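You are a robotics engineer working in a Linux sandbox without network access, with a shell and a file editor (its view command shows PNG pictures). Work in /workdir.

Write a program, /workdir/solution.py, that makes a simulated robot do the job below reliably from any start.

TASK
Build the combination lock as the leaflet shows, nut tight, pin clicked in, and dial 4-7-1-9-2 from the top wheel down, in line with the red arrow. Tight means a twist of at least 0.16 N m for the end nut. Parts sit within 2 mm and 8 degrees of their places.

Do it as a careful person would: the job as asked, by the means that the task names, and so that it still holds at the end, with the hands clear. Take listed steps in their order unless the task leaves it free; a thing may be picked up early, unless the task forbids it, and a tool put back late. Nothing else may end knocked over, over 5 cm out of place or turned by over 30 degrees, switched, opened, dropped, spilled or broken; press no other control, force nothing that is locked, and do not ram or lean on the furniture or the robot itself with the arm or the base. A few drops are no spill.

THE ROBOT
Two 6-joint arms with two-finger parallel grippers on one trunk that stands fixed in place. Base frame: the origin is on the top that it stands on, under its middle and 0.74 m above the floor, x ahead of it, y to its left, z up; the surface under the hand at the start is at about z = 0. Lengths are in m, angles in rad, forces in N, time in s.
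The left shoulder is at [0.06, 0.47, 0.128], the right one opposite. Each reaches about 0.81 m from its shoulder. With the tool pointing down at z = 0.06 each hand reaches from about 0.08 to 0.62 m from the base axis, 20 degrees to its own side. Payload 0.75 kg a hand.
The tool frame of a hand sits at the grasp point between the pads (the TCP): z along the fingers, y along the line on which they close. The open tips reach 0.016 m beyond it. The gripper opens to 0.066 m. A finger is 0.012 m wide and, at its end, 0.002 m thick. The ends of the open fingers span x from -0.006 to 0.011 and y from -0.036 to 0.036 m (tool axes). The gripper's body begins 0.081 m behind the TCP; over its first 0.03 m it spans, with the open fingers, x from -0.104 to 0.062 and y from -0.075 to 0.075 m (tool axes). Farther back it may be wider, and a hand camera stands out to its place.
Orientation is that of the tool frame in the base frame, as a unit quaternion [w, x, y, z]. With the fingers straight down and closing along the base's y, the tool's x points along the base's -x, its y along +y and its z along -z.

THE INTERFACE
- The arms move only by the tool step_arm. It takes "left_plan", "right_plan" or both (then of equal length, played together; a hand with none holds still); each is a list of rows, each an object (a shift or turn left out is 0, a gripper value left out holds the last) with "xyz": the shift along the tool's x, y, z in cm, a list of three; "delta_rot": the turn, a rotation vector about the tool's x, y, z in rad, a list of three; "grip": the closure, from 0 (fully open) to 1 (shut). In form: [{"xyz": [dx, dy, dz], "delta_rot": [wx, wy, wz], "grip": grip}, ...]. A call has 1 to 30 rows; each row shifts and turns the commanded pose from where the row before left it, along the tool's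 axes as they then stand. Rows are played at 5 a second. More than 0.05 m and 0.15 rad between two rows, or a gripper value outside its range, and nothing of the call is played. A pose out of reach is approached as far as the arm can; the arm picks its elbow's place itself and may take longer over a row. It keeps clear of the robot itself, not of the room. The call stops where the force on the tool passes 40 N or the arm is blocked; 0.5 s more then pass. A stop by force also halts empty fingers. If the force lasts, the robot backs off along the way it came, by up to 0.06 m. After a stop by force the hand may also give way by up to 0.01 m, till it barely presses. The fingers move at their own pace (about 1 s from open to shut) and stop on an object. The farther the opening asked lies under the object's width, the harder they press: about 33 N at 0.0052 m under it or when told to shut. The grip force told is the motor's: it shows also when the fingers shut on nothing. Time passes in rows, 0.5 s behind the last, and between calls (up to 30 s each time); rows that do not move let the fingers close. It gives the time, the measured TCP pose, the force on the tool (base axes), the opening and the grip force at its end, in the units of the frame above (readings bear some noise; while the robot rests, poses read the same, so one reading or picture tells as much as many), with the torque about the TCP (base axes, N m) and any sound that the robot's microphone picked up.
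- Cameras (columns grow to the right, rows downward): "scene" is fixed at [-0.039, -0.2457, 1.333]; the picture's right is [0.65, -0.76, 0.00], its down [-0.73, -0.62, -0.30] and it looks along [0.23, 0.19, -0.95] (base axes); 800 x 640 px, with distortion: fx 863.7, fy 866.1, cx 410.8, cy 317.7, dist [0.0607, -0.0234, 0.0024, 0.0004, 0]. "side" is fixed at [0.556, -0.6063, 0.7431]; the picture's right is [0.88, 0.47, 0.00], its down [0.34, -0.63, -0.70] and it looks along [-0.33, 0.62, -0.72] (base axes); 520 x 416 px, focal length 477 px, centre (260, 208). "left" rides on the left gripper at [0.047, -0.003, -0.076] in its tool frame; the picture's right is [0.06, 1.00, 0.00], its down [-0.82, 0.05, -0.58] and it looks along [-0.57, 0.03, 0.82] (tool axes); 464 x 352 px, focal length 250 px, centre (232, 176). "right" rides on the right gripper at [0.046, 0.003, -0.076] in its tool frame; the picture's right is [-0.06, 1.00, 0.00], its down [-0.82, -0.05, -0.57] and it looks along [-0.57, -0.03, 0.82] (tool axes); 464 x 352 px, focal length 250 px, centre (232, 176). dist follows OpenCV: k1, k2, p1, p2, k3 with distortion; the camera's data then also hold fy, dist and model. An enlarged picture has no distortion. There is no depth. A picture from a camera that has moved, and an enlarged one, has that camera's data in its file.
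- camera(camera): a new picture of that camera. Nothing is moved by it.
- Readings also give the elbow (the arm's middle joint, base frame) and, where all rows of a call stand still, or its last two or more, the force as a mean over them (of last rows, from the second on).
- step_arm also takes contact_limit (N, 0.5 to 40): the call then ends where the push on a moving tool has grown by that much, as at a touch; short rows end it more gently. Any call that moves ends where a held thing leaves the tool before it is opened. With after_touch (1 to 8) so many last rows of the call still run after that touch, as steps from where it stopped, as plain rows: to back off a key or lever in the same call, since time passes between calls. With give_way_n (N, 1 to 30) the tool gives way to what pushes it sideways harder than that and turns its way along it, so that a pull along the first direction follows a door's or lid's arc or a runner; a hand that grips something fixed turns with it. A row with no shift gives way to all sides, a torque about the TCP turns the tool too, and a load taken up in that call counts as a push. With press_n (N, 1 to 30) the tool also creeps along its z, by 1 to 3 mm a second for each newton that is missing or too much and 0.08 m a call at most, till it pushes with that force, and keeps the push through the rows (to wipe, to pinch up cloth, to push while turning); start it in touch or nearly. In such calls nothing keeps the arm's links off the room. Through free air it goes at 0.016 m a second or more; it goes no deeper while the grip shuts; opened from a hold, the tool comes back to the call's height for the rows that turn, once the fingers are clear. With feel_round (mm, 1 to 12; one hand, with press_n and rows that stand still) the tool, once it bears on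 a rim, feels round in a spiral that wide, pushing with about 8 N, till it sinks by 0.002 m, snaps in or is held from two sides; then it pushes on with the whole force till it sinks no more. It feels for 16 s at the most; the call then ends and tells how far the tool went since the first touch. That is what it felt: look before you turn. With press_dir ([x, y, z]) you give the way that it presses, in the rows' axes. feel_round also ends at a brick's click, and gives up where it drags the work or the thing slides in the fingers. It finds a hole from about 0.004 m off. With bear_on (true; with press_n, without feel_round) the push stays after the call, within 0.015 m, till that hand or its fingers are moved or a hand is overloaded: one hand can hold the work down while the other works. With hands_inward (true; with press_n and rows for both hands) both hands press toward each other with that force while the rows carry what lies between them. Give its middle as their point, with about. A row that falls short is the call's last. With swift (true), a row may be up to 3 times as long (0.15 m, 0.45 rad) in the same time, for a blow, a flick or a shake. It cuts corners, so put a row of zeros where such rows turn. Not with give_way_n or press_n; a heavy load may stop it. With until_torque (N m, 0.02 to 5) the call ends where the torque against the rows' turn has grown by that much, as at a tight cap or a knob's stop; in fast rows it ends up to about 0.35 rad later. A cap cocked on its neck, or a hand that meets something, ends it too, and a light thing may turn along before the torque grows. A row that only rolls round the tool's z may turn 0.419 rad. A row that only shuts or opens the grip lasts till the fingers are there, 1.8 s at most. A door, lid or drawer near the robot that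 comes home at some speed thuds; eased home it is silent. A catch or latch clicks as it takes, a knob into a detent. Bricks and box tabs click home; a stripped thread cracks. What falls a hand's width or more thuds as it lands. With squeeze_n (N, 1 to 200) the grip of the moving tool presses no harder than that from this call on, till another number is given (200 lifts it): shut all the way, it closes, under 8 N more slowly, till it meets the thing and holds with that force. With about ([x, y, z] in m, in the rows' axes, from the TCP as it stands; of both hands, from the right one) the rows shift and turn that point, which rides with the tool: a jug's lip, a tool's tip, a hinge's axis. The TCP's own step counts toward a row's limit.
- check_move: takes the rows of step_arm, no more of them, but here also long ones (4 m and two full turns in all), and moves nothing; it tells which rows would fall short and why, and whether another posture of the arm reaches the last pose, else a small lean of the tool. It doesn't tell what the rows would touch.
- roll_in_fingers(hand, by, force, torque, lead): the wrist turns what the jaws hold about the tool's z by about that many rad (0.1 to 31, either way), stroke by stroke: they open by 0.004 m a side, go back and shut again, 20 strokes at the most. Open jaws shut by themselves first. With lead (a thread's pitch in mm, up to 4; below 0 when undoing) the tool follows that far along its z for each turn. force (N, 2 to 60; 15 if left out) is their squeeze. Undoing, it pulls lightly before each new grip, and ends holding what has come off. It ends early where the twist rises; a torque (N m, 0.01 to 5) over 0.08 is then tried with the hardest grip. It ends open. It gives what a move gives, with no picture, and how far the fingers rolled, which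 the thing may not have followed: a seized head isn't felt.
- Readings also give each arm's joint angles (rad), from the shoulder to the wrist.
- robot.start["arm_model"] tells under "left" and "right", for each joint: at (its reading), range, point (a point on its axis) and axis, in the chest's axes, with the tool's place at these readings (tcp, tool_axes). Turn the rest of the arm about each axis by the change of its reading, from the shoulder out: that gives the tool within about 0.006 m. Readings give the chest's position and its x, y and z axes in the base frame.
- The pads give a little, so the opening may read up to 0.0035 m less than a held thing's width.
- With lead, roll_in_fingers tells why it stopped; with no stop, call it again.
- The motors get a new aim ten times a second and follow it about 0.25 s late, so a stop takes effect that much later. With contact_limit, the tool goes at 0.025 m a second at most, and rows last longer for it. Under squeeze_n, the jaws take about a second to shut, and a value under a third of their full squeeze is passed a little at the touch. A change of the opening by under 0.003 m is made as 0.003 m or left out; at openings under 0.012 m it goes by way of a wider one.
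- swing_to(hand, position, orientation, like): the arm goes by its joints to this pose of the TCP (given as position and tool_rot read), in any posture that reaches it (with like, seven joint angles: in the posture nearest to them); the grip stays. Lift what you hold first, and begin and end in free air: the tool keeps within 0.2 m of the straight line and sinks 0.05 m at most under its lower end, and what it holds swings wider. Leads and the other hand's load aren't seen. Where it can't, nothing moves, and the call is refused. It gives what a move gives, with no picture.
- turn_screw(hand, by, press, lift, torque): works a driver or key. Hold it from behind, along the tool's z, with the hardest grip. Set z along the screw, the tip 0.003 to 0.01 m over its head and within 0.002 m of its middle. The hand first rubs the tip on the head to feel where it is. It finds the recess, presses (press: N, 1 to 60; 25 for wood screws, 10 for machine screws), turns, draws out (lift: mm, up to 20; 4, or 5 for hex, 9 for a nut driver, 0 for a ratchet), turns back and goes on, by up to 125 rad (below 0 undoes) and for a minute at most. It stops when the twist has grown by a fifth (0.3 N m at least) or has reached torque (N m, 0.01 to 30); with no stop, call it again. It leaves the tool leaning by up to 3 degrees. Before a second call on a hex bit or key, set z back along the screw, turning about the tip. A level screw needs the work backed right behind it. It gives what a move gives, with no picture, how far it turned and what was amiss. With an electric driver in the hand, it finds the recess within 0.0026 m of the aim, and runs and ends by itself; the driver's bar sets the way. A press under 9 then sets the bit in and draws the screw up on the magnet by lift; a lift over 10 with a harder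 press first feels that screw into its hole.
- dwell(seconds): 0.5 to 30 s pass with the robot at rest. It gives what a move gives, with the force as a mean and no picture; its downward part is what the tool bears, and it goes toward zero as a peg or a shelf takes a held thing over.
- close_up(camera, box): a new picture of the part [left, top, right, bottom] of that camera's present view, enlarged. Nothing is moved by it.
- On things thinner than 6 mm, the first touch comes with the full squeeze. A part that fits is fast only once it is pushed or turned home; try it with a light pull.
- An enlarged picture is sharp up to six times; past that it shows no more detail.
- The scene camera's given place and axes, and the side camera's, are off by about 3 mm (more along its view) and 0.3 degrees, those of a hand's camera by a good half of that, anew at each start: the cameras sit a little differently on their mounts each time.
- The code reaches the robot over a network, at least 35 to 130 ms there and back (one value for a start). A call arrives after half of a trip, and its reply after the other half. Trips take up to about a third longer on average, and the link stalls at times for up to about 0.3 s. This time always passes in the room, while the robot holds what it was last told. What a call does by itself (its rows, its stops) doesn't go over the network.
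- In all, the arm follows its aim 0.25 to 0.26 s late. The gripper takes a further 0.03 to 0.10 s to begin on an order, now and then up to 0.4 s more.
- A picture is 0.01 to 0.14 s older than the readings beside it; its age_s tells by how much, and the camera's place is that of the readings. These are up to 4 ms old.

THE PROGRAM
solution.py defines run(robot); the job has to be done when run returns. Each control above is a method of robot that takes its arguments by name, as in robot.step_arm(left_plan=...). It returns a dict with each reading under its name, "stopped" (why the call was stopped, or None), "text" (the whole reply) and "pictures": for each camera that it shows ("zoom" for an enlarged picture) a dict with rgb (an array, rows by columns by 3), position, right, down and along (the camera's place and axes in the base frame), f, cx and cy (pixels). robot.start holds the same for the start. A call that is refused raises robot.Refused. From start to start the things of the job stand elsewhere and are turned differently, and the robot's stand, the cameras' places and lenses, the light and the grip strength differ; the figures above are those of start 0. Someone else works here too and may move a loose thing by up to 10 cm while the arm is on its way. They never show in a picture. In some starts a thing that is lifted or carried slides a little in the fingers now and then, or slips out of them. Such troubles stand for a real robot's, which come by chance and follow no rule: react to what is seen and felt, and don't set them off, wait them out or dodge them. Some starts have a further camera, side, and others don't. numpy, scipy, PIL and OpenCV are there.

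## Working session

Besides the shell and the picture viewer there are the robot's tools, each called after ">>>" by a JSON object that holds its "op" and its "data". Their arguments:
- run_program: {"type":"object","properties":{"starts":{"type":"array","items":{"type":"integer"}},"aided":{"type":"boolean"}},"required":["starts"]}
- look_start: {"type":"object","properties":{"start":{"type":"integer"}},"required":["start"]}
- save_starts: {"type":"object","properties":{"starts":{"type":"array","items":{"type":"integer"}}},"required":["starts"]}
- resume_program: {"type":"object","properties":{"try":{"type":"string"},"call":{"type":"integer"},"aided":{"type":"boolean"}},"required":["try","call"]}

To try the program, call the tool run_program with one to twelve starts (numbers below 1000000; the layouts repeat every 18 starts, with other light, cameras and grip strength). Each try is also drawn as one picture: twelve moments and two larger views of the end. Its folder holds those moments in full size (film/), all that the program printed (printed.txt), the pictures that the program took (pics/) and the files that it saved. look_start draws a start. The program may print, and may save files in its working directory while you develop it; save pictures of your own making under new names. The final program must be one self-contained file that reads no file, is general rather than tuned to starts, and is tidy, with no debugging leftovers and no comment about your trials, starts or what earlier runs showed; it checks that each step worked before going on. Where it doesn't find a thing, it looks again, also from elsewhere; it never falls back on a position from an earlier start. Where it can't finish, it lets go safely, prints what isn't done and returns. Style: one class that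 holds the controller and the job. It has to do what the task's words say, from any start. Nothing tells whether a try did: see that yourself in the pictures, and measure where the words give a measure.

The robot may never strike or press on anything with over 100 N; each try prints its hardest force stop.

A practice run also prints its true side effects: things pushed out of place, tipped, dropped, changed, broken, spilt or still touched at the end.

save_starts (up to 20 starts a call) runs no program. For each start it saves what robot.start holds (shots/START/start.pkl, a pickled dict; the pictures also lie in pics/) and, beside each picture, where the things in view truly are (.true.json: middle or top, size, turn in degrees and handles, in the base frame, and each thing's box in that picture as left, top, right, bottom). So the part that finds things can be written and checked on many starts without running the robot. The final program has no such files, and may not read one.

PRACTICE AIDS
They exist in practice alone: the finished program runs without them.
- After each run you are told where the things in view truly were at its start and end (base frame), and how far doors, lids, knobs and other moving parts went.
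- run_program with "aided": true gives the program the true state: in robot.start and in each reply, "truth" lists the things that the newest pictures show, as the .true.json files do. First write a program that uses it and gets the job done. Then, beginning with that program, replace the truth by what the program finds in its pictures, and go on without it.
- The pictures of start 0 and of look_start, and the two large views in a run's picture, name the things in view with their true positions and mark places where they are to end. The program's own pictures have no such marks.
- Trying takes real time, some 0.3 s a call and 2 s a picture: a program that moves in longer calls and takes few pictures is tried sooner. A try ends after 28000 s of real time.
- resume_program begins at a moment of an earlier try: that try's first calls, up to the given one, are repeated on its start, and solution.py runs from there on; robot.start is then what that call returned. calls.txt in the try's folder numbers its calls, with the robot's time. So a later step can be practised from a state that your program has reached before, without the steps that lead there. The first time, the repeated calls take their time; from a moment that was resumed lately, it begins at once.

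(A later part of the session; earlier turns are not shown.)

```bash
cd /workdir && cat src/20_things.py
```

```text
# ---------------------------------------------------------------- the things (sizes in mm)

FIRST_SEAT, STACK_PITCH, SPINDLE_TOP, THREAD_PITCH = 42.0, 11.0, 115.0, 1.75
STACK = ["hub", "wheel"] * 5 + ["collar", "nut", "pin"]
SEATS = [FIRST_SEAT + STACK_PITCH * (k // 2) + 2 * (k % 2) for k in range(11)] + [105.0, 67.0]


def ring_shape(outer, top, foot, bore, bore_top):
    curves = np.vstack([circle(outer, top), circle(foot, 0.4),
                        circle(bore, bore_top, 36), circle(bore, 0.4, 36)])
    return lambda eye: (curves, [tube(bore + 0.2, outer - 0.2, 0.3, top - 0.3)])


def hub_shape(eye):
    def sleeve(x, y, z):
        return tube(0, 10.6, 0, 10.4)(x, y, z) & ((abs(x) > 6.65) | (x * x + y * y > 8.6 ** 2))
    return np.vstack([circle(15, 2), circle(10.8, 10.7, 40), double_d(8.33, 6.35, 10.6, 12)]), [sleeve]


def pin_shape(eye):
    curves = [circle(6, 75, 24), circle(9, 69.5, 32), circle(9, 48.3, 32),
              flanks(eye, 9, 49, 69, 10), flanks(eye, 3.3, 4, 46, 14)]
    return np.vstack(curves), [tube(0, 8.7, 48.3, 69.5), tube(0, 6, 69, 74.8)]


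def plate_outline(eye, half_x=34, half_y=52, top=10.6, rounding=3.2):
    """The outline of a plate with rounded edges."""
    edges = []
    for normal, half, along, length in ((X_AXIS, half_x, Y_AXIS, half_y), (Y_AXIS, half_y, X_AXIS, half_x)):
        for out in (normal, -normal):
            near = eye @ out / MM > half
            core = out * (half - rounding) + Z_AXIS * (rounding - 1.2 if near else top - rounding)
            ray = eye / MM - core
            rim = core + rounding * unit(out * ray[2] - Z_AXIS * (ray @ out))
            edges.append(line(rim - along * (length - 4), rim + along * (length - 4), 16))
    return np.vstack(edges)


def lock_shape(count):
    """The lock on its plate with the first count parts on it; the arrow faces -x."""
    wheels_top = FIRST_SEAT + STACK_PITCH * min(count // 2, 5) + 8 * (count > 10)
    stack_top = max(wheels_top, FIRST_SEAT + STACK_PITCH * min((count + 1) // 2, 5))
    arrow = [(-20.4, -5.2, 26.1), (-20.4, 0, 40.6), (-20.4, 5.2, 26.1)]

    def shape(eye):
        curves = [plate_outline(eye), rectangle(22.4, 22.4, 22.6), flanks(eye, 17, 26, wheels_top, 8)]
        curves += [line(arrow[k - 1], arrow[k], 6) for k in range(3)]
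        solids = [block(22.1, 22.1, 0, 22.5), tube(0, 16.5, 0, wheels_top - 0.5), tube(0, 10.5, 0, stack_top),
                  lambda x, y, z: tube(0, 7.7, 0, 97.6)(x, y, z) & (abs(x) < 5.8), tube(0, 5.5, 0, 112.6)]
        if count == 0:
            curves += [circle(16.75, 42, 32), double_d(8, 6.08, 42, 6)]
        if count < 9:
            curves += [flanks(eye, 8, stack_top + 4, 95, 12), double_d(8, 6.08, 97.75, 6)]
        if count < 12:
            curves += [flanks(eye, 5.82, 106, 112, 4), circle(5.83, 112.8, 24), circle(3.6, 113.8, 24)]
        else:
            solids += [tube(0, 14.5, 0, 114.5), tube(0, 8.7, 0, 142 if count > 12 else 0)]
        return np.vstack(curves), solids
    return shape


# width: where the fingers take it; tips: height of the fingertips over its underside; opening: for the grasp
PARTS = {
    "hub": Record(shape=hub_shape, radius=15, height=11, width=21.6, tips=2.2, opening=28),
    "wheel": Record(shape=ring_shape(17, 7.7, 17.08, 11.25, 7.35), radius=17, height=8.5, width=34, tips=0.8,
                    opening=46),
    "collar": Record(shape=ring_shape(17, 7.65, 17, 8.26, 7.33), radius=17, height=8, width=34, tips=0.8,
                     opening=46),
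    "nut": Record(shape=ring_shape(14.5, 10, 14.8, 5.97, 10), radius=15, height=10, width=30, tips=2.0,
                  opening=42),
    "pin": Record(shape=pin_shape, radius=9, height=75, width=18, tips=53, opening=34)}


# ---------------------------------------------------------------- the hand (tool axes, mm)

FULL_OPENING, TIP, PAD_X = 66.0, 15.5, 2.0
DOWN = np.diag([-1.0, 1.0, -1.0])
FINGER_SECTIONS = [(-5, 9, 2, 16), (-8, 12, 6, 6), (-14, 15, 12, -14), (-22, 21, 20, -41), (-31, 31, 28, -60)]
HAND_BOXES = [(-35, 32, -76, 76, -102, -78), (32, 63, -12, 12, -102, -74), (-113, -35, -26, 26, -141, -100),
              (-35, 35, -35, 35, -230, -102)]


def fingers_shape(gap):
    curves = []
    for side in (1, -1):
        def at(x, out, z):
            return x, side * (gap / 2 + out), z
        curves += [line(at(7.2, 0, 15.4), at(-2.8, 0, 15.4), 8), line(at(-3.8, 0, 15.4), at(-14.7, 3.4, -25.6), 16),
                   line(at(8.2, 0.5, 15.4), at(15.4, 11.9, -15.6), 16)]
    return lambda eye: (np.vstack(curves), [])


def finger_corners(gap, side):
    return MM * np.array([(x, side * (gap / 2 + y), z) for x0, x1, thickness, z in FINGER_SECTIONS
                          for x in (x0, x1) for y in (0, thickness)])


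def hand_boxes(gap):
    """The hand as boxes: rows of middle and half size (m)."""
    boxes, ends = list(HAND_BOXES), [section[3] for section in FINGER_SECTIONS[:-1]] + [-78]
    for (x0, x1, thickness, _), near, far in zip(FINGER_SECTIONS[1:], ends, ends[1:]):
        boxes += [(x0, x1, gap / 2, gap / 2 + thickness, far, near),
                  (x0, x1, -gap / 2 - thickness, -gap / 2, far, near)]
    bounds = MM * np.array(boxes, float).reshape(-1, 3, 2)
    return bounds.mean(2), (bounds[..., 1] - bounds[..., 0]) / 2


def clearance(tool, boxes, balls):
    """Least distance between the hand's boxes and balls (rows of middle and radius)."""
    local = carry(invert(tool), balls[:, :3])
    beyond = np.maximum(abs(local[:, None] - boxes[0]) - boxes[1], 0)
    return np.min(np.linalg.norm(beyond, axis=2) - balls[:, 3:])


def hide(view, points, margin=4):
    """Marks the picture within the hull of points as not to be used."""
    hull = cv2.convexHull(np.clip(project(view, points), -2e4, 2e4).astype(np.int32))
    cv2.fillConvexPoly(view.free, hull, 0)
    cv2.polylines(view.free, [hull], True, 0, 2 * margin)


def tool_pose(point, yaw, lean, pad_x=PAD_X):
    """The tool with the middle between its fingertips at point; it leans about its y axis."""
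    axes = turn([0, 0, yaw]) @ DOWN @ turn([0, lean, 0])
    return pose(point - axes @ np.array([pad_x, 0, TIP]) * MM, axes)


# ---------------------------------------------------------------- the arm
# Its errors: six joint offsets, three sags, a shift of its base, and a nudge of its camera.

ERROR_SPREAD = np.array([0.04] * 6 + [0.02] * 3 + [0.004] * 3 + [0.002] * 3 + [0.004] * 3)


def make_chain(model, chest):
    used = [k for k, (low, high) in enumerate(model["range"]) if high > low]
    points = np.array(model["point"])[used] + chest
    tool = pose(np.array(model["tcp"]) + chest, Rotation.from_matrix(np.array(model["tool_axes"]).T).as_matrix())
    return Record(used=used, home=np.array(model["at"])[used], limits=np.array(model["range"])[used],
                  points=points, axes=unit(np.array(model["axis"])[used]), tool=tool, shoulder=points[1],
                  wrist=carry(invert(tool), points[4]),
                  reach=np.linalg.norm(points[2] - points[1]) + np.linalg.norm(points[4] - points[2]))


def forward(chain, joints, errors=None):
    """The tool's pose and its Jacobian; with errors, where the tool truly is at these readings."""
    axes, shift = np.eye(3), np.zeros(3)
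    if errors is not None:
        levers = forward(chain, joints)[1][2] * [0, 1, 1, 0, 1, 0]
        joints = joints + errors[:6] + levers * np.r_[0, errors[6:8], 0, errors[8], 0]
        shift = errors[9:12]
    points, directions = np.zeros((6, 3)), np.zeros((6, 3))
    for k in range(6):
        points[k], directions[k] = axes @ chain.points[k] + shift, axes @ chain.axes[k]
        axes = axes @ turn(chain.axes[k] * (joints[k] - chain.home[k]))
        shift = points[k] - axes @ chain.points[k]
    frame = pose(shift, axes) @ chain.tool
    return frame, np.vstack([np.cross(directions, frame[:3, 3] - points).T, directions.T])


def inverse(chain, goal, joints, errors=None):
    """Joint readings near the given ones that put the tool at goal, or None."""
    joints = np.array(joints, float)
    for _ in range(40):
        frame, jacobian = forward(chain, joints, errors)
        miss = offset(goal, frame)
        if abs(miss).max() < 1e-5:
            return joints
        step = np.linalg.solve(jacobian.T @ jacobian + 1e-6 * np.eye(6), jacobian.T @ miss)
        joints += step * min(1, 0.4 / abs(step).max())
    return None


def bearing(chain, point):
    return np.arctan2(point[1] - chain.shoulder[1], point[0] - chain.shoulder[0])


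def stretch(chain, tool):
    """How much of its full length the arm needs for this pose."""
    return np.linalg.norm(carry(tool, chain.wrist) - chain.shoulder) / chain.reach


def posture(chain, goal, errors=None):
    """The joints for goal with the elbow up and the wrist unflipped, or None."""
    swing = wrap(bearing(chain, carry(goal, chain.wrist)) - bearing(chain, chain.points[4]))
    seed = chain.home + np.r_[swing * chain.axes[0, 2], np.zeros(5)]
    local = invert(forward(chain, seed)[0]) @ goal
    seed[5] += yaw_of(local) * np.sign(chain.axes[5] @ chain.tool[:3, 2])
    joints = inverse(chain, goal, seed, errors)
    if joints is None:
        return None
    joints[5] = wrap(joints[5])
    inside = np.all(joints > chain.limits[:, 0] + 0.12) and np.all(joints < chain.limits[:, 1] - 0.12)
    return joints if inside and abs(joints[3]) < 1.3 else None


def plan_rows(start, frames):
    rows = []
    for before, frame in zip([start] + frames, frames):
        local = invert(before) @ frame
        rows.append({"xyz": (100 * local[:3, 3]).tolist(), "delta_rot": turn_vector(local[:3, :3]).tolist()})
    return rows


def straight(start, step, pace):
    """Poses from start along a nudge, at most pace (m) apart."""
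    count = int(max(1, np.ceil(np.linalg.norm(step[:3]) / pace), np.ceil(np.linalg.norm(step[3:]) / 0.12)))
    return [nudge(start, step * (k + 1) / count) for k in range(count)]


def lift(frame, height):
    return nudge(frame, np.r_[0, 0, height, 0, 0, 0])
```

```bash
cd /workdir && cat src/40_class.py
```

```text
# ---------------------------------------------------------------- the controller and the job

TRAVEL_HEIGHT = 0.19
DEAD_BAND = np.array([4, 10, 5, 2, 1, 7]) * 1e-3
LEAST_STEP = np.array([5, 12, 5, 0, 0, 8]) * 1e-3
LOOSE_FIT = np.array([0.01, 0.01, 0.01, 0.08, 0.08, 0.2])
VIEW_NOISE = np.array([0.2 * MM] * 3 + [0.003] * 3)


class LockBuilder:
    def __init__(self, robot):
        self.robot = robot
        self.arms = [self.make_arm(name) for name in ("left", "right")]
        self.builder = self.helper = None
        self.lock = self.surveyed_lock = self.leaflet = self.stand = None
        self.loose = []
        self.count = 0

    def make_arm(self, name):
        start = self.robot.start
        arm = Record(name=name, chain=make_chain(start["arm_model"][name], start["chest position"]),
                     errors=np.zeros(len(ERROR_SPREAD)), sag=np.zeros(6), sightings=[], held=None,
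                     lens=make_view(start["pictures"][name]))
        self.note(arm, start)
        arm.aim, arm.mount = arm.read, invert(arm.read) @ arm.lens.frame
        return arm

    # ------------------------------------------------------------ moving an arm

    def note(self, arm, reply):
        w, x, y, z = reply[arm.name + "_tool_rot"]
        arm.read = pose(reply[arm.name + "_position"], Rotation.from_quat([x, y, z, w]).as_matrix())
        arm.joints = np.array(reply[arm.name + "_joint angles"])[arm.chain.used]
        arm.gap = reply[arm.name + "_finger_gap"] / MM
        arm.force = np.array(reply[arm.name + "_contact_force"])

    def tool(self, arm, read=None):
        """Where the tool, or a frame that rides with it, truly is."""
        correction = forward(arm.chain, arm.joints, arm.errors)[0] @ invert(forward(arm.chain, arm.joints)[0])
        return correction @ (arm.read if read is None else read)

    def play(self, arm, frames, opening=None, **options):
        """Commands the tool through frames; tells whether it went without a stop."""
        for first in range(0, len(frames), 30):
            rows = plan_rows(arm.aim, frames[first:first + 30])
            if opening is not None:
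                rows[0]["grip"] = float(np.clip(1 - opening / FULL_OPENING, 0, 1))
            reply = self.robot.step_arm(**{arm.name + "_plan": rows}, **options)
            self.note(arm, reply)
            arm.aim = frames[first + len(rows) - 1]
            if reply["stopped"] or any("out of reach" in key for key in reply) or "press_n" in options:
                arm.aim, arm.sag = arm.read, np.zeros(6)
                return False
        return True

    def grip(self, arm, opening):
        self.play(arm, [arm.aim], opening)

    def drive(self, arm, path, opening=None, **options):
        """Leads the joints along path; their aims run ahead by what weight and friction take."""
        start, way, aims = arm.joints, np.zeros(6), []
        for before, joints in zip([start] + path, path):
            way = np.where(abs(joints - before) > 2e-4, np.sign(joints - before), way)
            aims.append(joints + arm.sag + way * DEAD_BAND)
        if not self.play(arm, [forward(arm.chain, aim)[0] for aim in aims], opening, **options):
            return False
        lead = aims[-1] - arm.joints
        moved = (abs(arm.joints - start) > 0.0015) & (way != 0)
        sag = np.where(moved, lead - way * DEAD_BAND, np.clip(arm.sag, lead - DEAD_BAND, lead + DEAD_BAND))
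        arm.sag = np.clip(arm.sag + (0.5 if len(path) < 6 else 0.8) * (sag - arm.sag), -0.06, 0.06)
        return True

    def steer(self, arm, goal, pace=0.015, **options):
        """One straight move to goal; stiff joints that would barely move rest, and the wrist makes up for them."""
        here, residue = self.tool(arm), invert(forward(arm.chain, arm.joints)[0]) @ arm.read
        path = [arm.joints]
        for frame in straight(here, offset(goal, here), pace):
            path.append(inverse(arm.chain, frame @ invert(residue), path[-1], arm.errors))
            if path[-1] is None:
                return False
        change = path[-1] - arm.joints
        resting = abs(change) < LEAST_STEP
        tool, jacobian = forward(arm.chain, path[-1], arm.errors)
        point = [0, 0, TIP * MM] if arm.held is None else arm.held.frame[:3, 3]
        jacobian[:3] += np.cross(jacobian[3:].T, tool[:3, :3] @ point).T
        jacobian *= np.array([1, 1, 0.3, 0.02, 0.02, 0.05])[:, None]
        instead = -change * resting
        instead[~resting] = np.linalg.lstsq(jacobian[:, ~resting], -jacobian @ instead, rcond=None)[0]
        return self.drive(arm, [joints + instead * k / (len(path) - 1) for k, joints in enumerate(path)][1:], **options)

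    def settle(self, arm, goal, within=0.6 * MM, tries=6):
        """Brings the tool sideways onto goal, at the height that it has."""
        for _ in range(tries):
            miss = self.miss(arm, goal)
            if np.linalg.norm(miss[:2]) < within and abs(miss[3:]).max() < 0.025:
                return True
            self.steer(arm, lift(goal, -miss[2]))
        return False

    def miss(self, arm, goal):
        """What lies between the tool and goal, at the held part or else at the fingertips."""
        point = pose([0, 0, TIP * MM] if arm.held is None else arm.held.frame[:3, 3])
        return offset(goal @ point, self.tool(arm) @ point)

    def lower(self, arm, goal, stride=0.012):
        """Goes down to goal until it is there or has twice been held up; gives the height left."""
        height, stalls = -self.miss(arm, goal)[2], 0
        while height > 0.8 * MM and stalls < 2:
            step = min(stride, height)
            if not self.steer(arm, lift(goal, height - step), pace=0.006):
                break
            before, height = height, -self.miss(arm, goal)[2]
            stalls = stalls + 1 if before - height < 0.35 * step else 0
        return -self.miss(arm, goal)[2]

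    # ------------------------------------------------------------ keeping clear

    def obstacles(self, but=None):
        """What the hands must keep clear of, as balls."""
        top = 143 if self.count == len(STACK) else SPINDLE_TOP
        wide = SEATS[min(self.count, 11)] + (8 if self.count > 11 else 0)
        groups = [(self.lock, [(0, 0, z, 18 if z < wide else 9) for z in np.arange(top - 7, 20, -6)]
                   + [(x, y, 10, 13) for x in (-12, 12) for y in (-12, 12)]
                   + [(x, y, 4, 9) for x in (-27, -9, 9, 27) for y in (-45, -27, -9, 9, 27, 45)]),
                  (np.eye(4), [(x, y, z, 25) for x in (-20, 20) for y in (-20, 20) for z in (10, 40)])]
        if self.leaflet is not None:
            groups.append((self.leaflet, [(193 * s, y, 265 * s, 8) for s in np.linspace(0, 1, 17)
                                          for y in np.linspace(-210, 210, 22)]))
        if self.stand is not None:
            groups.append((self.stand, [(x, y, 18, 17) for x in (-17, 0, 17) for y in (-17, 0, 17)]))
        for part in self.loose:
            if part is not but:
                ring = [(12 * np.cos(a), 12 * np.sin(a), 4, 6) for a in np.arange(8) * np.pi / 4]
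                groups.append((part.frame, [(0, 0, z, 10) for z in (45, 55, 67)] if part.kind == "pin" else ring))
        return np.vstack([np.c_[carry(frame, MM * np.array(balls)[:, :3]), MM * np.array(balls)[:, 3]]
                          for frame, balls in groups])

    def outline_boxes(self, arm):
        middles, halves = hand_boxes(arm.gap)
        if arm.held is None:
            return middles, halves
        part = PARTS[arm.held.kind]
        return (np.vstack([middles, carry(arm.held.frame, [0, 0, part.height / 2 * MM])]),
                np.vstack([halves, MM * np.array([part.radius, part.radius, part.height / 2])]))

    def raised(self, arm, tool, radius):
        """The joints for a high, upright pose in the direction of tool, no farther out than radius."""
        out = tool[:2, 3] - arm.chain.shoulder[:2]
        spot = np.r_[arm.chain.shoulder[:2] + unit(out) * min(np.linalg.norm(out), radius), TRAVEL_HEIGHT]
        heading = np.arctan2(-tool[0, 1], tool[1, 1])
        for share in (1.0, 0.8):
            yaw = bearing(arm.chain, spot) + share * wrap(heading - bearing(arm.chain, spot))
            joints = posture(arm.chain, tool_pose(spot, yaw, 0), arm.errors)
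            if joints is not None:
                return joints
        return None

    def route(self, arm, stations):
        """Joint readings, one for each row, through stations."""
        path = [arm.joints]
        for station in stations:
            start = path[-1]
            sweep = np.linalg.norm(forward(arm.chain, (start + station) / 2)[1][:3] @ (station - start))
            turning = np.linalg.norm(forward(arm.chain, (start + station) / 2)[1][3:] @ (station - start))
            count = int(np.ceil(max(sweep / 0.03, turning / 0.1, abs(station - start).max() / 0.13, 1)))
            path += [start + (station - start) * (k + 1) / count for k in range(count)]
        return path[1:]

    def allowed(self, arm, frames):
        every = -(-len(frames) // 29)
        rows = plan_rows(arm.aim, frames[::-every][::-1])
        return "every row is in reach" in self.robot.check_move(**{arm.name + "_plan": rows})["text"]

    def travel(self, arm, goal, opening=None):
        """Goes through free air to goal, by the shortest of a few ways that keeps clear; tells whether it did."""
        end, here = posture(arm.chain, goal, arm.errors), self.tool(arm)
        if end is None:
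            return False
        boxes, balls = self.outline_boxes(arm), self.obstacles()
        wanted = min(0.02, clearance(here, boxes, balls) - 2 * MM, clearance(goal, boxes, balls) - 2 * MM)
        floor = min(here[2, 3], goal[2, 3]) - 5 * MM
        over = [posture(arm.chain, lift(frame, 0.04), arm.errors) if stretch(arm.chain, lift(frame, 0.04)) < 0.975
                else None for frame in (here, goal)]
        ways = [[], over] + [[over[0], self.raised(arm, here, radius), self.raised(arm, goal, radius), over[1]]
                             for radius in (0.48, 0.38, 0.28)]
        options = []
        for rank, way in enumerate(ways):
            path = self.route(arm, [station for station in way if station is not None] + [end])
            tools = [forward(arm.chain, joints, arm.errors)[0] for joints in path]
            room = min(clearance(tool, boxes, balls) for tool in tools)
            lack = max(wanted - room, floor - min(tool[2, 3] for tool in tools), 0)
            options.append((lack, rank, room, path))
        for _, _, room, path in sorted(options, key=lambda option: option[:2]):
            frames = [forward(arm.chain, joints)[0] for joints in path]
            if room > min(wanted, 0) and self.allowed(arm, frames):
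                return self.drive(arm, [(arm.joints + path[0]) / 2] + path + path[-1:], opening)
        return False

    def rest_pose(self, arm, swing=0.45, radius=0.2):
        direction = swing * np.sign(arm.chain.shoulder[1])
        spot = np.r_[arm.chain.shoulder[:2] + radius * np.array([np.cos(direction), np.sin(direction)]), 0.23]
        return tool_pose(spot, direction, 0)

    # ------------------------------------------------------------ hand cameras and what they teach about the arm

    def look(self, arm, target, extent):
        """A hand's picture of what lies within extent of target; the fingers are masked."""
        arm.lens.frame = self.tool(arm, arm.read @ arm.mount) @ nudge(np.eye(4), arm.errors[12:])
        depth = carry(invert(arm.lens.frame), target)[2]
        half = arm.lens.size / 2 * np.clip(extent / depth * arm.lens.focal[1] / (arm.lens.size[1] / 2), 0.25, 1)
        middle = np.clip(project(arm.lens, target), half, arm.lens.size - half)
        box = np.r_[middle - half, middle + half].round().tolist()
        view = make_view(self.robot.close_up(camera=arm.name, box=box)["pictures"]["zoom"])
        arm.read = view.frame @ invert(arm.mount)
        view.joints, view.mount = arm.joints, invert(forward(arm.chain, arm.joints)[0]) @ view.frame
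        self.place_view(arm, view)
        for side in (1, -1):
            hide(view, carry(view.tool, finger_corners(arm.gap, side)))
        return view

    def place_view(self, arm, view):
        camera = forward(arm.chain, view.joints, arm.errors)[0] @ view.mount
        view.frame, view.tool = camera @ nudge(np.eye(4), arm.errors[12:]), camera @ invert(arm.mount)

    def learn(self, arm, view, fit, truth, spread):
        """Takes in that the thing of fit is at truth ("lock", "tool" or a pose) and refits the arm's errors."""
        local = invert(view.frame) @ fit.frame
        noise = fit.covariance + np.diag(VIEW_NOISE ** 2 + np.square(spread))
        arm.sightings.append(Record(joints=view.joints, mount=view.mount, local=local, truth=truth,
                                    weight=np.linalg.inv(noise)))
        lock_spread = np.array([0.004, 0.004, 0.03]) if arm is self.builder else np.full(3, 1e-5)
        prior = np.r_[ERROR_SPREAD, lock_spread] ** -2
        for sweep in range(3):
            drift = offset(self.lock, self.surveyed_lock)[[0, 1, 5]] * (arm is self.builder) if self.builder else [0] * 3
            information, pull = np.diag(prior), -prior * np.r_[arm.errors, drift]
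            for sighting in arm.sightings:
                miss, rows = self.explain(arm, sighting)
                fresh = sweep == 0 and sighting is arm.sightings[-1] and len(arm.sightings) < 8
                trust = 1 if fresh else 1 / (1 + miss @ sighting.weight @ miss / 30)
                information += trust * rows.T @ sighting.weight @ rows
                pull += trust * rows.T @ sighting.weight @ miss
            step = np.linalg.solve(information, pull)
            arm.errors = arm.errors + step[:-3]
            if arm is self.builder:
                self.lock = nudge(self.lock, np.r_[step[-3:-1], 0, 0, 0, step[-1]])
        self.place_view(arm, view)
        return view.frame @ local

    def explain(self, arm, sighting):
        """How far a sighting is from the truth, and how that changes with the errors and the lock's place."""
        tool, jacobian = forward(arm.chain, sighting.joints, arm.errors)
        camera = tool @ sighting.mount @ nudge(np.eye(4), arm.errors[12:])
        seen, axes = camera @ sighting.local, camera[:3, :3]
        rows = np.zeros((6, len(arm.errors) + 3))
        rows[:3, 12:15], rows[3:, 15:18] = axes, axes
        rows[:3, 15:18] = np.cross(axes.T, seen[:3, 3] - camera[:3, 3]).T
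        if isinstance(sighting.truth, str) and sighting.truth == "tool":
            return offset(tool @ sighting.mount @ invert(arm.mount), seen), rows
        rows[:, :6] = jacobian
        rows[:3, :6] += np.cross(jacobian[3:].T, seen[:3, 3] - tool[:3, 3]).T
        rows[:, 6:9] = rows[:, [1, 2, 4]] * jacobian[2, [1, 2, 4]]
        rows[:3, 9:12] = np.eye(3)
        if isinstance(sighting.truth, str):
            rows[[0, 1, 5], [18, 19, 20]] = -1
            return offset(self.lock, seen), rows
        return offset(sighting.truth, seen), rows

    def sight_fingers(self, arm):
        view = self.look(arm, carry(self.tool(arm), [0, 0, 0]), 0.06)
        view.free[:] = 1
        shape = fingers_shape(arm.gap)
        start, _ = search_shape(view, shape, [view.tool], 0.005, 1)
        fit = fit_shape([view], shape, start, [0.003] * 3 + [0.004] * 3, view.tool)
        if fit.support > 0.5:
            self.learn(arm, view, fit, "tool", [0.3 * MM] * 3 + [0.01] * 3)

    def hide_held(self, arm, view):
        if arm.held is not None:
            part = PARTS[arm.held.kind]
            for radius, z0, z1 in ((9, 48, 75), (3.5, 0, 48)) if arm.held.kind == "pin" else ((part.radius, 0, part.height),):
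                rims = np.vstack([circle(radius, z0, 16), circle(radius, z1, 16)])
                hide(view, carry(view.tool @ arm.held.frame, rims[:, :3]))

    def sight_lock(self, view, reach=0.0):
        """Finds the lock in a view of the builder; gives its pose as that view shows it, or None."""
        arm, shape, start = self.builder, lock_shape(self.count), self.lock
        if reach:
            guesses = [nudge(start, np.r_[0, 0, z, 0, 0, yaw]) for z in np.linspace(-reach, reach, 7) / 2
                       for yaw in np.linspace(-3 * reach, 3 * reach, 7)]
            start, _ = search_shape(view, shape, guesses, reach, 3)
        fit = fit_shape([view], shape, start, LOOSE_FIT, widths=(10, 8, 6, 5, 4, 3, 2, 2) if reach else (6, 4, 3, 2, 2))
        if fit.support < 0.55 or fit.count < 30:
            return None
        seen = self.learn(arm, view, fit, "lock", np.zeros(6))
        return fit_shape([view], shape, seen, [0.6 * MM] * 3 + [0.004] * 3, self.lock, (3, 2, 2)).frame

    def learn_lock(self):
        """Looks at the lock from several sides, which tells the builder's errors."""
        arm, seen = self.builder, 0
        facing = bearing(arm.chain, self.lock[:3, 3])
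        for yaw, lean, back, height in ((0, -0.25, 0.03, 0.17), (-0.9, -0.1, 0.015, 0.145), (0.6, -0.2, 0.015, 0.145),
                                        (0, -0.7, 0.04, 0.13), (-0.4, 0, 0.0, 0.135), (0.3, -0.4, 0.05, 0.15)):
            yaw = facing + yaw * np.sign(facing)
            spot = self.lock[:3, 3] + [-back * np.cos(yaw), -back * np.sin(yaw), height]
            goal = tool_pose(spot, yaw, lean)
            if seen < 5 and stretch(arm.chain, goal) < 0.975 and self.travel(arm, goal):
                view = self.look(arm, carry(self.lock, [0, 0, 0.05]), 0.09 if seen else 0.13)
                seen += self.sight_lock(view, 0.012 if seen else 0.04) is not None
        if seen < 2:
            raise RuntimeError("the hand's camera does not find the lock")

    def sight_part(self, arm, part):
        """Finds a loose part from above it and notes its pose; tells whether it was there."""
        kind, reach = PARTS[part.kind], 0.035 if len(arm.sightings) < 3 else 0.02
        view = self.look(arm, carry(part.frame, [0, 0, 0.8 * kind.height * MM]), reach + 0.025)
        yaws = np.arange(12) * np.pi / 12 if part.kind == "hub" else [0]
        guesses = [nudge(part.frame, np.r_[0, 0, z, 0, 0, yaw]) for yaw in yaws for z in np.linspace(-reach, reach, 5) / 2.5]
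        start, _ = search_shape(view, kind.shape, guesses, reach)
        fit = fit_shape([view], kind.shape, start, LOOSE_FIT)
        if fit.support < 0.6:
            return False
        level = part.frame[2, 3]
        truth = upright(np.r_[part.frame[:2, 3], level], yaw_of(fit.frame))
        place = 0.004 if part.surveyed else 0.1
        seen = self.learn(arm, view, fit, truth, [place, place, 0.2 * MM, 0.004, 0.004, 1])
        flat = upright(np.r_[seen[:2, 3], level], yaw_of(seen))
        part.frame = fit_shape([view], kind.shape, seen, [0.01, 0.01, 0.5 * MM, 0.005, 0.005, 0.2], flat, (3, 2, 2)).frame
        part.frame = upright(np.r_[part.frame[:2, 3], level], yaw_of(part.frame))
        part.surveyed = False
        return True

    def sight_held(self, arm, view=None):
        """Measures how the part sits in the fingers; tells whether it is there."""
        kind = PARTS[arm.held.kind]
        if abs(arm.gap - kind.width) > 4.5:
            return False
        if view is None:
            middle = carry(self.tool(arm) @ arm.held.frame, [0, 0, kind.height / 2 * MM])
            view = self.look(arm, middle, 0.035 if arm.held.kind != "pin" else 0.05)
        axes = np.kron(np.eye(2), view.tool[:3, :3])
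        spread = axes @ np.diag(np.square([0.003, 0.7 * MM, 0.003, 0.015, 0.08, 0.1])) @ axes.T
        known = view.tool @ arm.held.frame
        fit = fit_shape([view], kind.shape, known, spread)
        if fit.support < 0.7:
            guesses = [nudge(known, axes @ np.r_[0, 0, z, 0, tilt, 0]) for z in (-0.004, 0, 0.004) for tilt in (-0.3, 0, 0.3)]
            start, _ = search_shape(view, kind.shape, guesses, 0.012)
            fit = max(fit, fit_shape([view], kind.shape, start, 4 * spread), key=lambda fit: fit.support)
        if fit.support < 0.5:
            return False
        arm.held.frame = invert(view.tool) @ fit.frame
        return True

    # ------------------------------------------------------------ picking and placing

    def grasp_pose(self, part, yaw, lean):
        tips = (PARTS[part.kind].tips + 5 * abs(np.sin(lean))) * MM
        return tool_pose(carry(part.frame, [0, 0, tips]), yaw, lean, 0.5 if part.kind == "nut" else PAD_X)

    def strain(self, arm, tool, above=0.04):
        """How awkward a pose is for the arm; infinite where it is out of reach."""
        need = max(stretch(arm.chain, tool), stretch(arm.chain, lift(tool, above)))
        twist = abs(wrap(np.arctan2(-tool[0, 1], tool[1, 1]) - bearing(arm.chain, tool[:3, 3])))
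        if need > 0.975 or need < 0.3 or twist > 2.8:
            return np.inf
        return 30 * max(need - 0.93, 0) + 0.08 * twist ** 2

    def mounting_turn(self, hold):
        """The best turn of a part held so about the lock's axis, and how awkward mounting it then is."""
        kind, arm = STACK[self.count], self.builder
        turns = [0, np.pi] if kind == "hub" else np.arange(24) * np.pi / 12
        options = []
        for angle in turns:
            tool = self.lock @ upright([0, 0, (SPINDLE_TOP + 4) * MM], angle) @ invert(hold)
            aside = wrap(np.arctan2(-tool[0, 1], tool[1, 1]) - 0.6 * bearing(arm.chain, self.lock[:3, 3]))
            options.append((self.strain(arm, tool, 0.012) + 0.5 * aside ** 2, angle))
        return min(options)[::-1]

    def plan_grasp(self, arm, part, to_mount):
        """The best way for arm to take part: its cost and the tool's pose, or None."""
        boxes, balls, options = hand_boxes(PARTS[part.kind].opening), self.obstacles(but=part), []
        for lean in (0.0,) if to_mount and part.kind == "nut" else (0.0, -0.17, -0.35) + (-0.55, -0.75) * (not to_mount):
            mounting = None
            for yaw in np.arange(36) * np.pi / 18:
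                tool = self.grasp_pose(part, yaw, lean)
                cost = self.strain(arm, tool) + 2 * abs(lean)
                if to_mount and np.isfinite(cost):
                    if mounting is None or part.kind == "hub":
                        mounting = self.mounting_turn(invert(tool) @ part.frame)[1]
                    cost += mounting
                if np.isfinite(cost):
                    room = min(clearance(lift(tool, height), boxes, balls) for height in (0, 0.02, 0.04))
                    if room > 2 * MM:
                        options.append((cost + 150 * max(0.012 - room, 0), tool))
        for cost, tool in sorted(options, key=lambda option: option[0]):
            if posture(arm.chain, tool, arm.errors) is not None:
                return Record(cost=cost, tool=tool)
        return None

    def pick(self, arm, part, to_mount):
        """Takes a loose part and lifts it; tells whether the hand holds it."""
        kind = PARTS[part.kind]
        for _ in range(3):
            plan = self.plan_grasp(arm, part, to_mount)
            hover = 0.06 if len(arm.sightings) < 3 else 0.035
            if plan is None or not self.travel(arm, lift(plan.tool, hover), kind.opening + 8):
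                return False
            planned = part.frame
            if not self.sight_part(arm, part):
                return False
            change = offset(part.frame, planned)
            if hover < 0.05 and np.linalg.norm(change[:2]) < 0.012 and (part.kind != "hub" or abs(wrap(change[5], np.pi)) < 0.3):
                break
        goal = nudge(plan.tool, np.r_[change[:2], 0, 0, 0, 0])
        self.steer(arm, lift(goal, 0.016), opening=kind.opening)
        self.settle(arm, goal, 1.0 * MM)
        if self.lower(arm, goal, 0.009) > 0.004:
            self.steer(arm, lift(goal, 0.04))
            return False
        self.grip(arm, 0)
        arm.held = Record(kind=part.kind, frame=invert(self.tool(arm)) @ part.frame)
        arm.held.frame[1, 3] = 0
        self.loose = [other for other in self.loose if other is not part]
        self.steer(arm, lift(self.tool(arm), 0.05), pace=0.012)
        return self.sight_held(arm)

    def let_go(self, arm, rise):
        self.grip(arm, PARTS[arm.held.kind].opening)
        arm.held = None
        self.steer(arm, lift(self.tool(arm), rise))

    # ------------------------------------------------------------ building

    def aim_at_lock(self, angle, height):
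        """Looks at the held part and the lock; gives the tool's pose for the part at height on the spindle."""
        arm = self.builder
        view = self.look(arm, carry(self.lock, [0, 0, 0.06]), 0.065)
        if not self.sight_held(arm):
            return None
        self.hide_held(arm, view)
        lock = self.sight_lock(view)
        return (self.lock if lock is None else lock) @ upright([0, 0, height * MM], angle) @ invert(arm.held.frame)

    def thread_on(self):
        """Puts the held ring on the spindle and carries it down to its seat."""
        arm, kind, seat = self.builder, STACK[self.count], SEATS[self.count]
        angle, _ = self.mounting_turn(arm.held.frame)
        above = self.lock @ upright([0, 0, (SPINDLE_TOP + 16) * MM], angle) @ invert(arm.held.frame)
        if not self.travel(arm, above):
            return False
        rims = {"hub": [SPINDLE_TOP, 100], "wheel": [SPINDLE_TOP, seat + 9], "collar": [SPINDLE_TOP]}[kind]
        for rim in rims:
            goal = self.aim_at_lock(angle, rim + 4)
            if goal is None:
                return False
            self.settle(arm, goal, 1.5 * MM)
            self.lower(arm, goal)
            self.settle(arm, goal, 0.6 * MM)
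            left = self.lower(arm, lift(goal, -min(10, rim + 4 - seat) * MM))
            if left > 3 * MM:
                raise RuntimeError("stuck")
        left = self.lower(arm, lift(goal, (seat - rim - 4) * MM))
        self.let_go(arm, (SPINDLE_TOP + 15 - seat) * MM)
        self.count += 1
        return True
```

```bash
cd /workdir && cat dev_common.py t1.py t3.py build.sh mont.py
```

```text
# ================================================================ development only
import pickle, time, sys, os, traceback
np.set_printoptions(precision=2, suppress=True, linewidth=220)
LOG = open("log.txt", "w")
U6 = np.array([1e3] * 3 + [57.3] * 3)
DEPTH = [0]
NOW = Record(t=0, calls=0, truth=[], t0=time.time(), n=0, reply=None)
def log(*a):
    print("%6.1f c%03d" % (NOW.t, NOW.calls), " " * DEPTH[0], *a, file=LOG, flush=True)
class Spy:
    def __init__(s, robot):
        s.robot = robot; s.start = robot.start; s.Refused = robot.Refused
        NOW.truth = robot.start.get("truth", [])
    def __getattr__(s, name):
        f = getattr(s.robot, name)
        def call(**kw):
            r = f(**kw); NOW.calls += 1; NOW.t = r.get("time", NOW.t)
            if r.get("truth"): NOW.truth = r["truth"]
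            if name not in ("close_up", "camera", "check_move"):
                NOW.reply = r
                odd = {k: v for k, v in r.items() if v is not None and not any(k.startswith(p) for p in ("left_", "right_", "chest", "time", "text", "pictures", "truth", "stops so far")) and "joints allow" not in k}
                if odd: log("   !!", name, odd)
            if name == "check_move" and "every row" not in r["text"]: log("   check_move:", r["text"][:200])
            return r
        return call
def draw(view, items, scale=1.5):
    im = (255 * (view.rgb[..., ::-1] / 255.) ** 0.65).astype(np.uint8); im = cv2.resize(im, None, fx=scale, fy=scale, interpolation=cv2.INTER_CUBIC)
    m = cv2.resize(view.free, im.shape[1::-1], interpolation=0); im[(m == 0) & (cv2.dilate(m, np.ones((3, 3))) > 0)] = (255, 128, 0)
    for k, (shape, frame) in enumerate(items):
        for p in outline(view, shape, frame)[1]:
            cv2.circle(im, tuple(np.round(np.clip(((p + .5) * scale - .5) * 16, -1e6, 1e6)).astype(int).tolist()), 16, [(0, 0, 255), (0, 255, 0), (255, 0, 255)][k % 3], -1, cv2.LINE_AA, 4)
    return im
_fit = fit_shape
FITS = []; KEEP = True; NOW.kind = None
def fit_shape(views, shape, start, *a, **k):
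    f = _fit(views, shape, start, *a, **k)
    FITS.append((views[0], shape, f)); del FITS[:-8]
    return f
def snap(tag):
    if not FITS: return
    v, s, f = FITS[-1]; NOW.n += 1
    cv2.imwrite("d%03d_c%03d_%s.jpg" % (NOW.n, NOW.calls, tag), draw(v, [(s, f.frame)]))
    if KEEP: pickle.dump((v.rgb, v.frame, v.focal, v.centre, np.packbits(v.free), f.frame, getattr(v, "tool", None), getattr(s, "tag", None), NOW.kind), open("d%03d_%s.pkl" % (NOW.n, tag), "wb"))
    return "sup " + " ".join("%.2f/%d" % (x[2].support, x[2].count) for x in FITS if x[0] is v) + " d%03d" % NOW.n
def short(x):
    if isinstance(x, np.ndarray) and x.shape == (4, 4): return "[%.1f %.1f %.1f]" % tuple(x[:3, 3] * 1e3)
    if isinstance(x, Record): return getattr(x, "name", None) or getattr(x, "kind", None) or ("cost %.2f" % x.cost if hasattr(x, "cost") else "rec")
    if isinstance(x, (float, np.floating)): return "%.4f" % x
    return str(x)[:60]
def trace(name, after=None, quiet=False):
    f = getattr(LockBuilder, name, None)
    if f is None: return
    def g(self, *a, **k):
        if not quiet: log(name, *[short(x) for x in a], *["%s=%s" % (n, short(x)) for n, x in k.items()])
        DEPTH[0] += 1; NOW.kind = self.count
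        try: r = f(self, *a, **k)
        finally: DEPTH[0] -= 1
        extra = after(self, r, *a, **k) if after else ""
        if quiet or r is not None or extra: log(name, "->", short(r), extra)
        return r
    setattr(LockBuilder, name, g)
def _steer(self, r, arm, goal, *a, **k):
    t = self.tool(arm); m = self.miss(arm, goal)
    return "z %.1f miss %s sag %s F %s gap %.1f" % (t[2, 3] * 1e3, (m * U6).round(1), (arm.sag * 1e3).round().astype(int), arm.force, arm.gap)
trace("steer", _steer, True); trace("travel", _steer, True)
trace("grip", lambda s, r, arm, o: "gap %.1f z %.1f" % (arm.gap, s.tool(arm)[2, 3] * 1e3), True)
def _res(s, arm): return "res %s" % (s.explain(arm, arm.sightings[-1])[0] * U6).round(2) if arm.sightings else ""
trace("sight_lock", lambda s, r, v, *a: "%s %s %s" % (snap("lock"), _res(s, s.builder), "" if r is None else "local %s" % (offset(r, s.lock) * U6).round(2)), True)
trace("sight_part", lambda s, r, arm, p: "%s %s %s yaw %.1f" % (snap("part"), _res(s, arm), short(p.frame), np.degrees(yaw_of(p.frame))), True)
trace("sight_fingers", lambda s, r, arm: "%s %s" % (snap("fingers"), arm.errors[12:] * 1e3), True)
trace("sight_held", lambda s, r, arm, *a: "%s held %s gap %.1f" % (snap("held"), (offset(arm.held.frame @ pose(axes=DOWN), np.eye(4))[:3] * 1e3).round(2), arm.gap) + " axis %s yaw %.1f" % (np.degrees(arm.held.frame[:2, 2]).round(1), np.degrees(np.arctan2(arm.held.frame[1, 0], arm.held.frame[0, 0]))), True)
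trace("plan_grasp", None, True)
for _n in ("pick", "thread_on", "learn_lock", "lower", "settle", "let_go"): trace(_n)
KINDS = {"wheel hub": "hub", "number wheel": "wheel", "thrust collar": "collar", "end nut": "nut", "locking pin": "pin"}
def truth_survey(job):
    things = {(t["name"], tuple(t["centre"])): t for t in job.robot.start["truth"] if "combination" in t["name"]}
    for cam in ("scene", "side"):
        try: r = job.robot.camera(camera=cam)
        except Exception: continue
        for t in r["truth"]: things[t["name"], tuple(t["centre"])] = t
    job.loose = []
    for t in things.values():
        c, yaw = np.array(t["centre"]), np.radians(t["yaw"] + 90)
        if t["name"] == "combination lock body" and job.lock is None: job.lock = job.surveyed_lock = upright([c[0], c[1], 0], yaw)
    for t in things.values():
        c, yaw = np.array(t["centre"]), np.radians(t["yaw"] + 90)
        if t["name"] == "pin stand": job.stand = upright([c[0], c[1], 0], yaw)
        elif "leaflet" in t["name"]: job.leaflet = upright([c[0], c[1], 0], yaw) @ pose([-0.0965, 0, 0])
        elif t["name"] in KINDS and np.linalg.norm(c[:2] - job.lock[:2, 3]) > 0.01:
            job.loose.append(Record(kind=KINDS[t["name"]], frame=upright([c[0], c[1], t["foot_top_z"][0]], yaw), surveyed=True))
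def near_lock(job):
    for t in NOW.truth:
        if np.linalg.norm(np.array(t["centre"][:2]) - job.surveyed_lock[:2, 3]) < 0.04:
            log("   TRUE", t["name"], t["centre"], t["yaw"], t["tilt"], t["foot_top_z"])
def run(robot):
    job = LockBuilder(Spy(robot))
    try:
        for arm in job.arms:
            job.play(arm, [forward(arm.chain, q)[0] for q in job.route(arm, [posture(arm.chain, job.rest_pose(arm))])])
        truth_survey(job)
        job.builder, job.helper = sorted(job.arms, key=lambda a: np.linalg.norm(a.chain.shoulder - job.lock[:3, 3]))
        arm = job.builder
        job.sight_fingers(arm)
        job.learn_lock(); log(arm.errors * 1e3)
        for k in range(4):
            kind = STACK[job.count]
            plans = [(job.plan_grasp(arm, p, True), p) for p in job.loose if p.kind == kind]
            plans = sorted([x for x in plans if x[0]], key=lambda x: x[0].cost)
            if not job.pick(arm, plans[0][1], True): break
            if not job.thread_on(): break
            job.look(arm, carry(job.lock, [0, 0, .06]), .06); near_lock(job); log(arm.errors * 1e3)
    except Exception:
        log(traceback.format_exc())
    log("real time", time.time() - NOW.t0)
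def wiggle(job, arm, goal, radius, press):
    here = job.tool(arm); height = -job.miss(arm, goal)[2]
    base = lift(goal, height - press)
    residue = invert(forward(arm.chain, arm.joints)[0]) @ arm.read
    q = inverse(arm.chain, lift(goal, height) @ invert(residue), arm.joints, arm.errors)
    tool, J = forward(arm.chain, q, arm.errors)
    J[:3] += np.cross(J[3:].T, tool[:3, :3] @ arm.held.frame[:3, 3]).T
    push = np.zeros(6); push[1:3] = -J[2, 1:3] / np.sum(J[2, 1:3] ** 2) * press
    path = []
    for k in range(22):
        r = radius * min(1, (k + 2) / 14) * (k < 20); a = k * np.pi / 4
        d = np.zeros(6); d[[3, 4]] = np.linalg.solve(J[:2, [3, 4]], [r * np.cos(a), r * np.sin(a)])
        path.append(q + d + push)
    sag = arm.sag.copy(); job.drive(arm, path); arm.sag = sag
def probe(job, angle, rim, tests):
    arm = job.builder
    for dx, dy, how in tests:
        goal = job.aim_at_lock(angle, rim + 2.5)
        off = nudge(goal, np.r_[dx * MM, dy * MM, 0, 0, 0, 0])
        job.lower(arm, off, 0.008); job.settle(arm, off, 0.5 * MM); m0 = job.miss(arm, goal)
        sag = arm.sag.copy()
        left = job.lower(arm, lift(off, -7 * MM), 0.003); m1 = job.miss(arm, goal)
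        text = "PROBE rim %d off %s before %s after %s left %.1f F %s" % (rim, (dx, dy), (-m0[:3] * 1e3).round(1), (-m1[:3] * 1e3).round(1), left * 1e3, arm.force)
        if left > 2.5 * MM:
            t = NOW.t
            if how == "feel":
                job.play(arm, [arm.aim] * 2, press_n=6, feel_round=4)
            else:
                arm.sag = sag; wiggle(job, arm, off, 3.5 * MM, 2.5 * MM)
            text += " | %s -> %s F %s t %.1f" % (how, (-job.miss(arm, goal)[:3] * 1e3).round(1), arm.force, NOW.t - t)
        log(text)
        for k in range(4):
            if job.miss(arm, lift(goal, 0.003))[2] > 0: job.steer(arm, lift(goal, 0.008))
def run(robot):
    job = LockBuilder(Spy(robot))
    try:
        for arm in job.arms:
            job.play(arm, [forward(arm.chain, q)[0] for q in job.route(arm, [posture(arm.chain, job.rest_pose(arm))])])
        truth_survey(job)
        job.builder, job.helper = sorted(job.arms, key=lambda a: np.linalg.norm(a.chain.shoulder - job.lock[:3, 3]))
        arm = job.builder
        job.sight_fingers(arm)
        job.learn_lock(); log(arm.errors * 1e3)
        for k in range(2):
            kind = STACK[job.count]
            plans = [(job.plan_grasp(arm, p, True), p) for p in job.loose if p.kind == kind]
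            plans = sorted([x for x in plans if x[0]], key=lambda x: x[0].cost)
            if not job.pick(arm, plans[0][1], True): break
            angle, _ = job.mounting_turn(arm.held.frame)
            job.travel(arm, job.lock @ upright([0, 0, (SPINDLE_TOP + 16) * MM], angle) @ invert(arm.held.frame))
            tests = [(0, 0, "wiggle"), (1, 0, "wiggle"), (-1, 0, "wiggle"), (1.7, 0, "wiggle"), (-1.7, 0, "wiggle"), (2.5, 0, "wiggle"), (-2.5, 0, "wiggle"), (0, 2, "wiggle"), (0, -2, "wiggle"), (2.5, 0, "feel"), (-2.5, 0, "feel"), (0, 0, "wiggle")]
            if kind == "hub": probe(job, angle, SPINDLE_TOP, tests)
            else:
                job.lower(arm, job.aim_at_lock(angle, 60)); probe(job, angle, 53, tests)
            goal = job.aim_at_lock(angle, SEATS[k])
            for n in range(3):
                if job.lower(arm, goal, 0.004 if n else 0.003) < 2.5 * MM: break
                wiggle(job, arm, goal, 3.5 * MM, 2.5 * MM)
            job.let_go(arm, 0.09); job.count += 1
            job.look(arm, carry(job.lock, [0, 0, .06]), .06); near_lock(job)
    except Exception:
        log(traceback.format_exc())
    log("real time", time.time() - NOW.t0)
#!/bin/bash
# build.sh [test.py]: joins the sources; with an argument, the development tail is added
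cd /workdir
if [ -n "$1" ]; then cat src/*.py dev_common.py "$@" > solution.py; else cat src/*.py > solution.py; fi
python3 -c "import ast;ast.parse(open('solution.py').read())"
import sys,cv2,numpy as np
def mont(files,out,cols,scale=1.0,labels=None):
    ims=[cv2.imread(f) if isinstance(f,str) else f for f in files]
    ims=[cv2.resize(i,None,fx=scale,fy=scale,interpolation=cv2.INTER_AREA if scale<1 else cv2.INTER_CUBIC) for i in ims]
    h=max(i.shape[0] for i in ims);w=max(i.shape[1] for i in ims)
    rows=(len(ims)+cols-1)//cols
    M=np.zeros((rows*h,cols*w,3),np.uint8)
    for k,i in enumerate(ims):
        i=i.copy()
        if i.ndim==2: i=cv2.cvtColor(i,cv2.COLOR_GRAY2BGR)
        lab=labels[k] if labels else (files[k].split('/')[-1][:-4] if isinstance(files[k],str) else str(k))
        cv2.putText(i,lab,(3,14),0,0.45,(0,255,255),1)
        M[k//cols*h:k//cols*h+i.shape[0],k%cols*w:k%cols*w+i.shape[1]]=i
    cv2.imwrite(out,M)
if __name__=='__main__':
    mont(sys.argv[4:],sys.argv[1],int(sys.argv[2]),float(sys.argv[3]))
```

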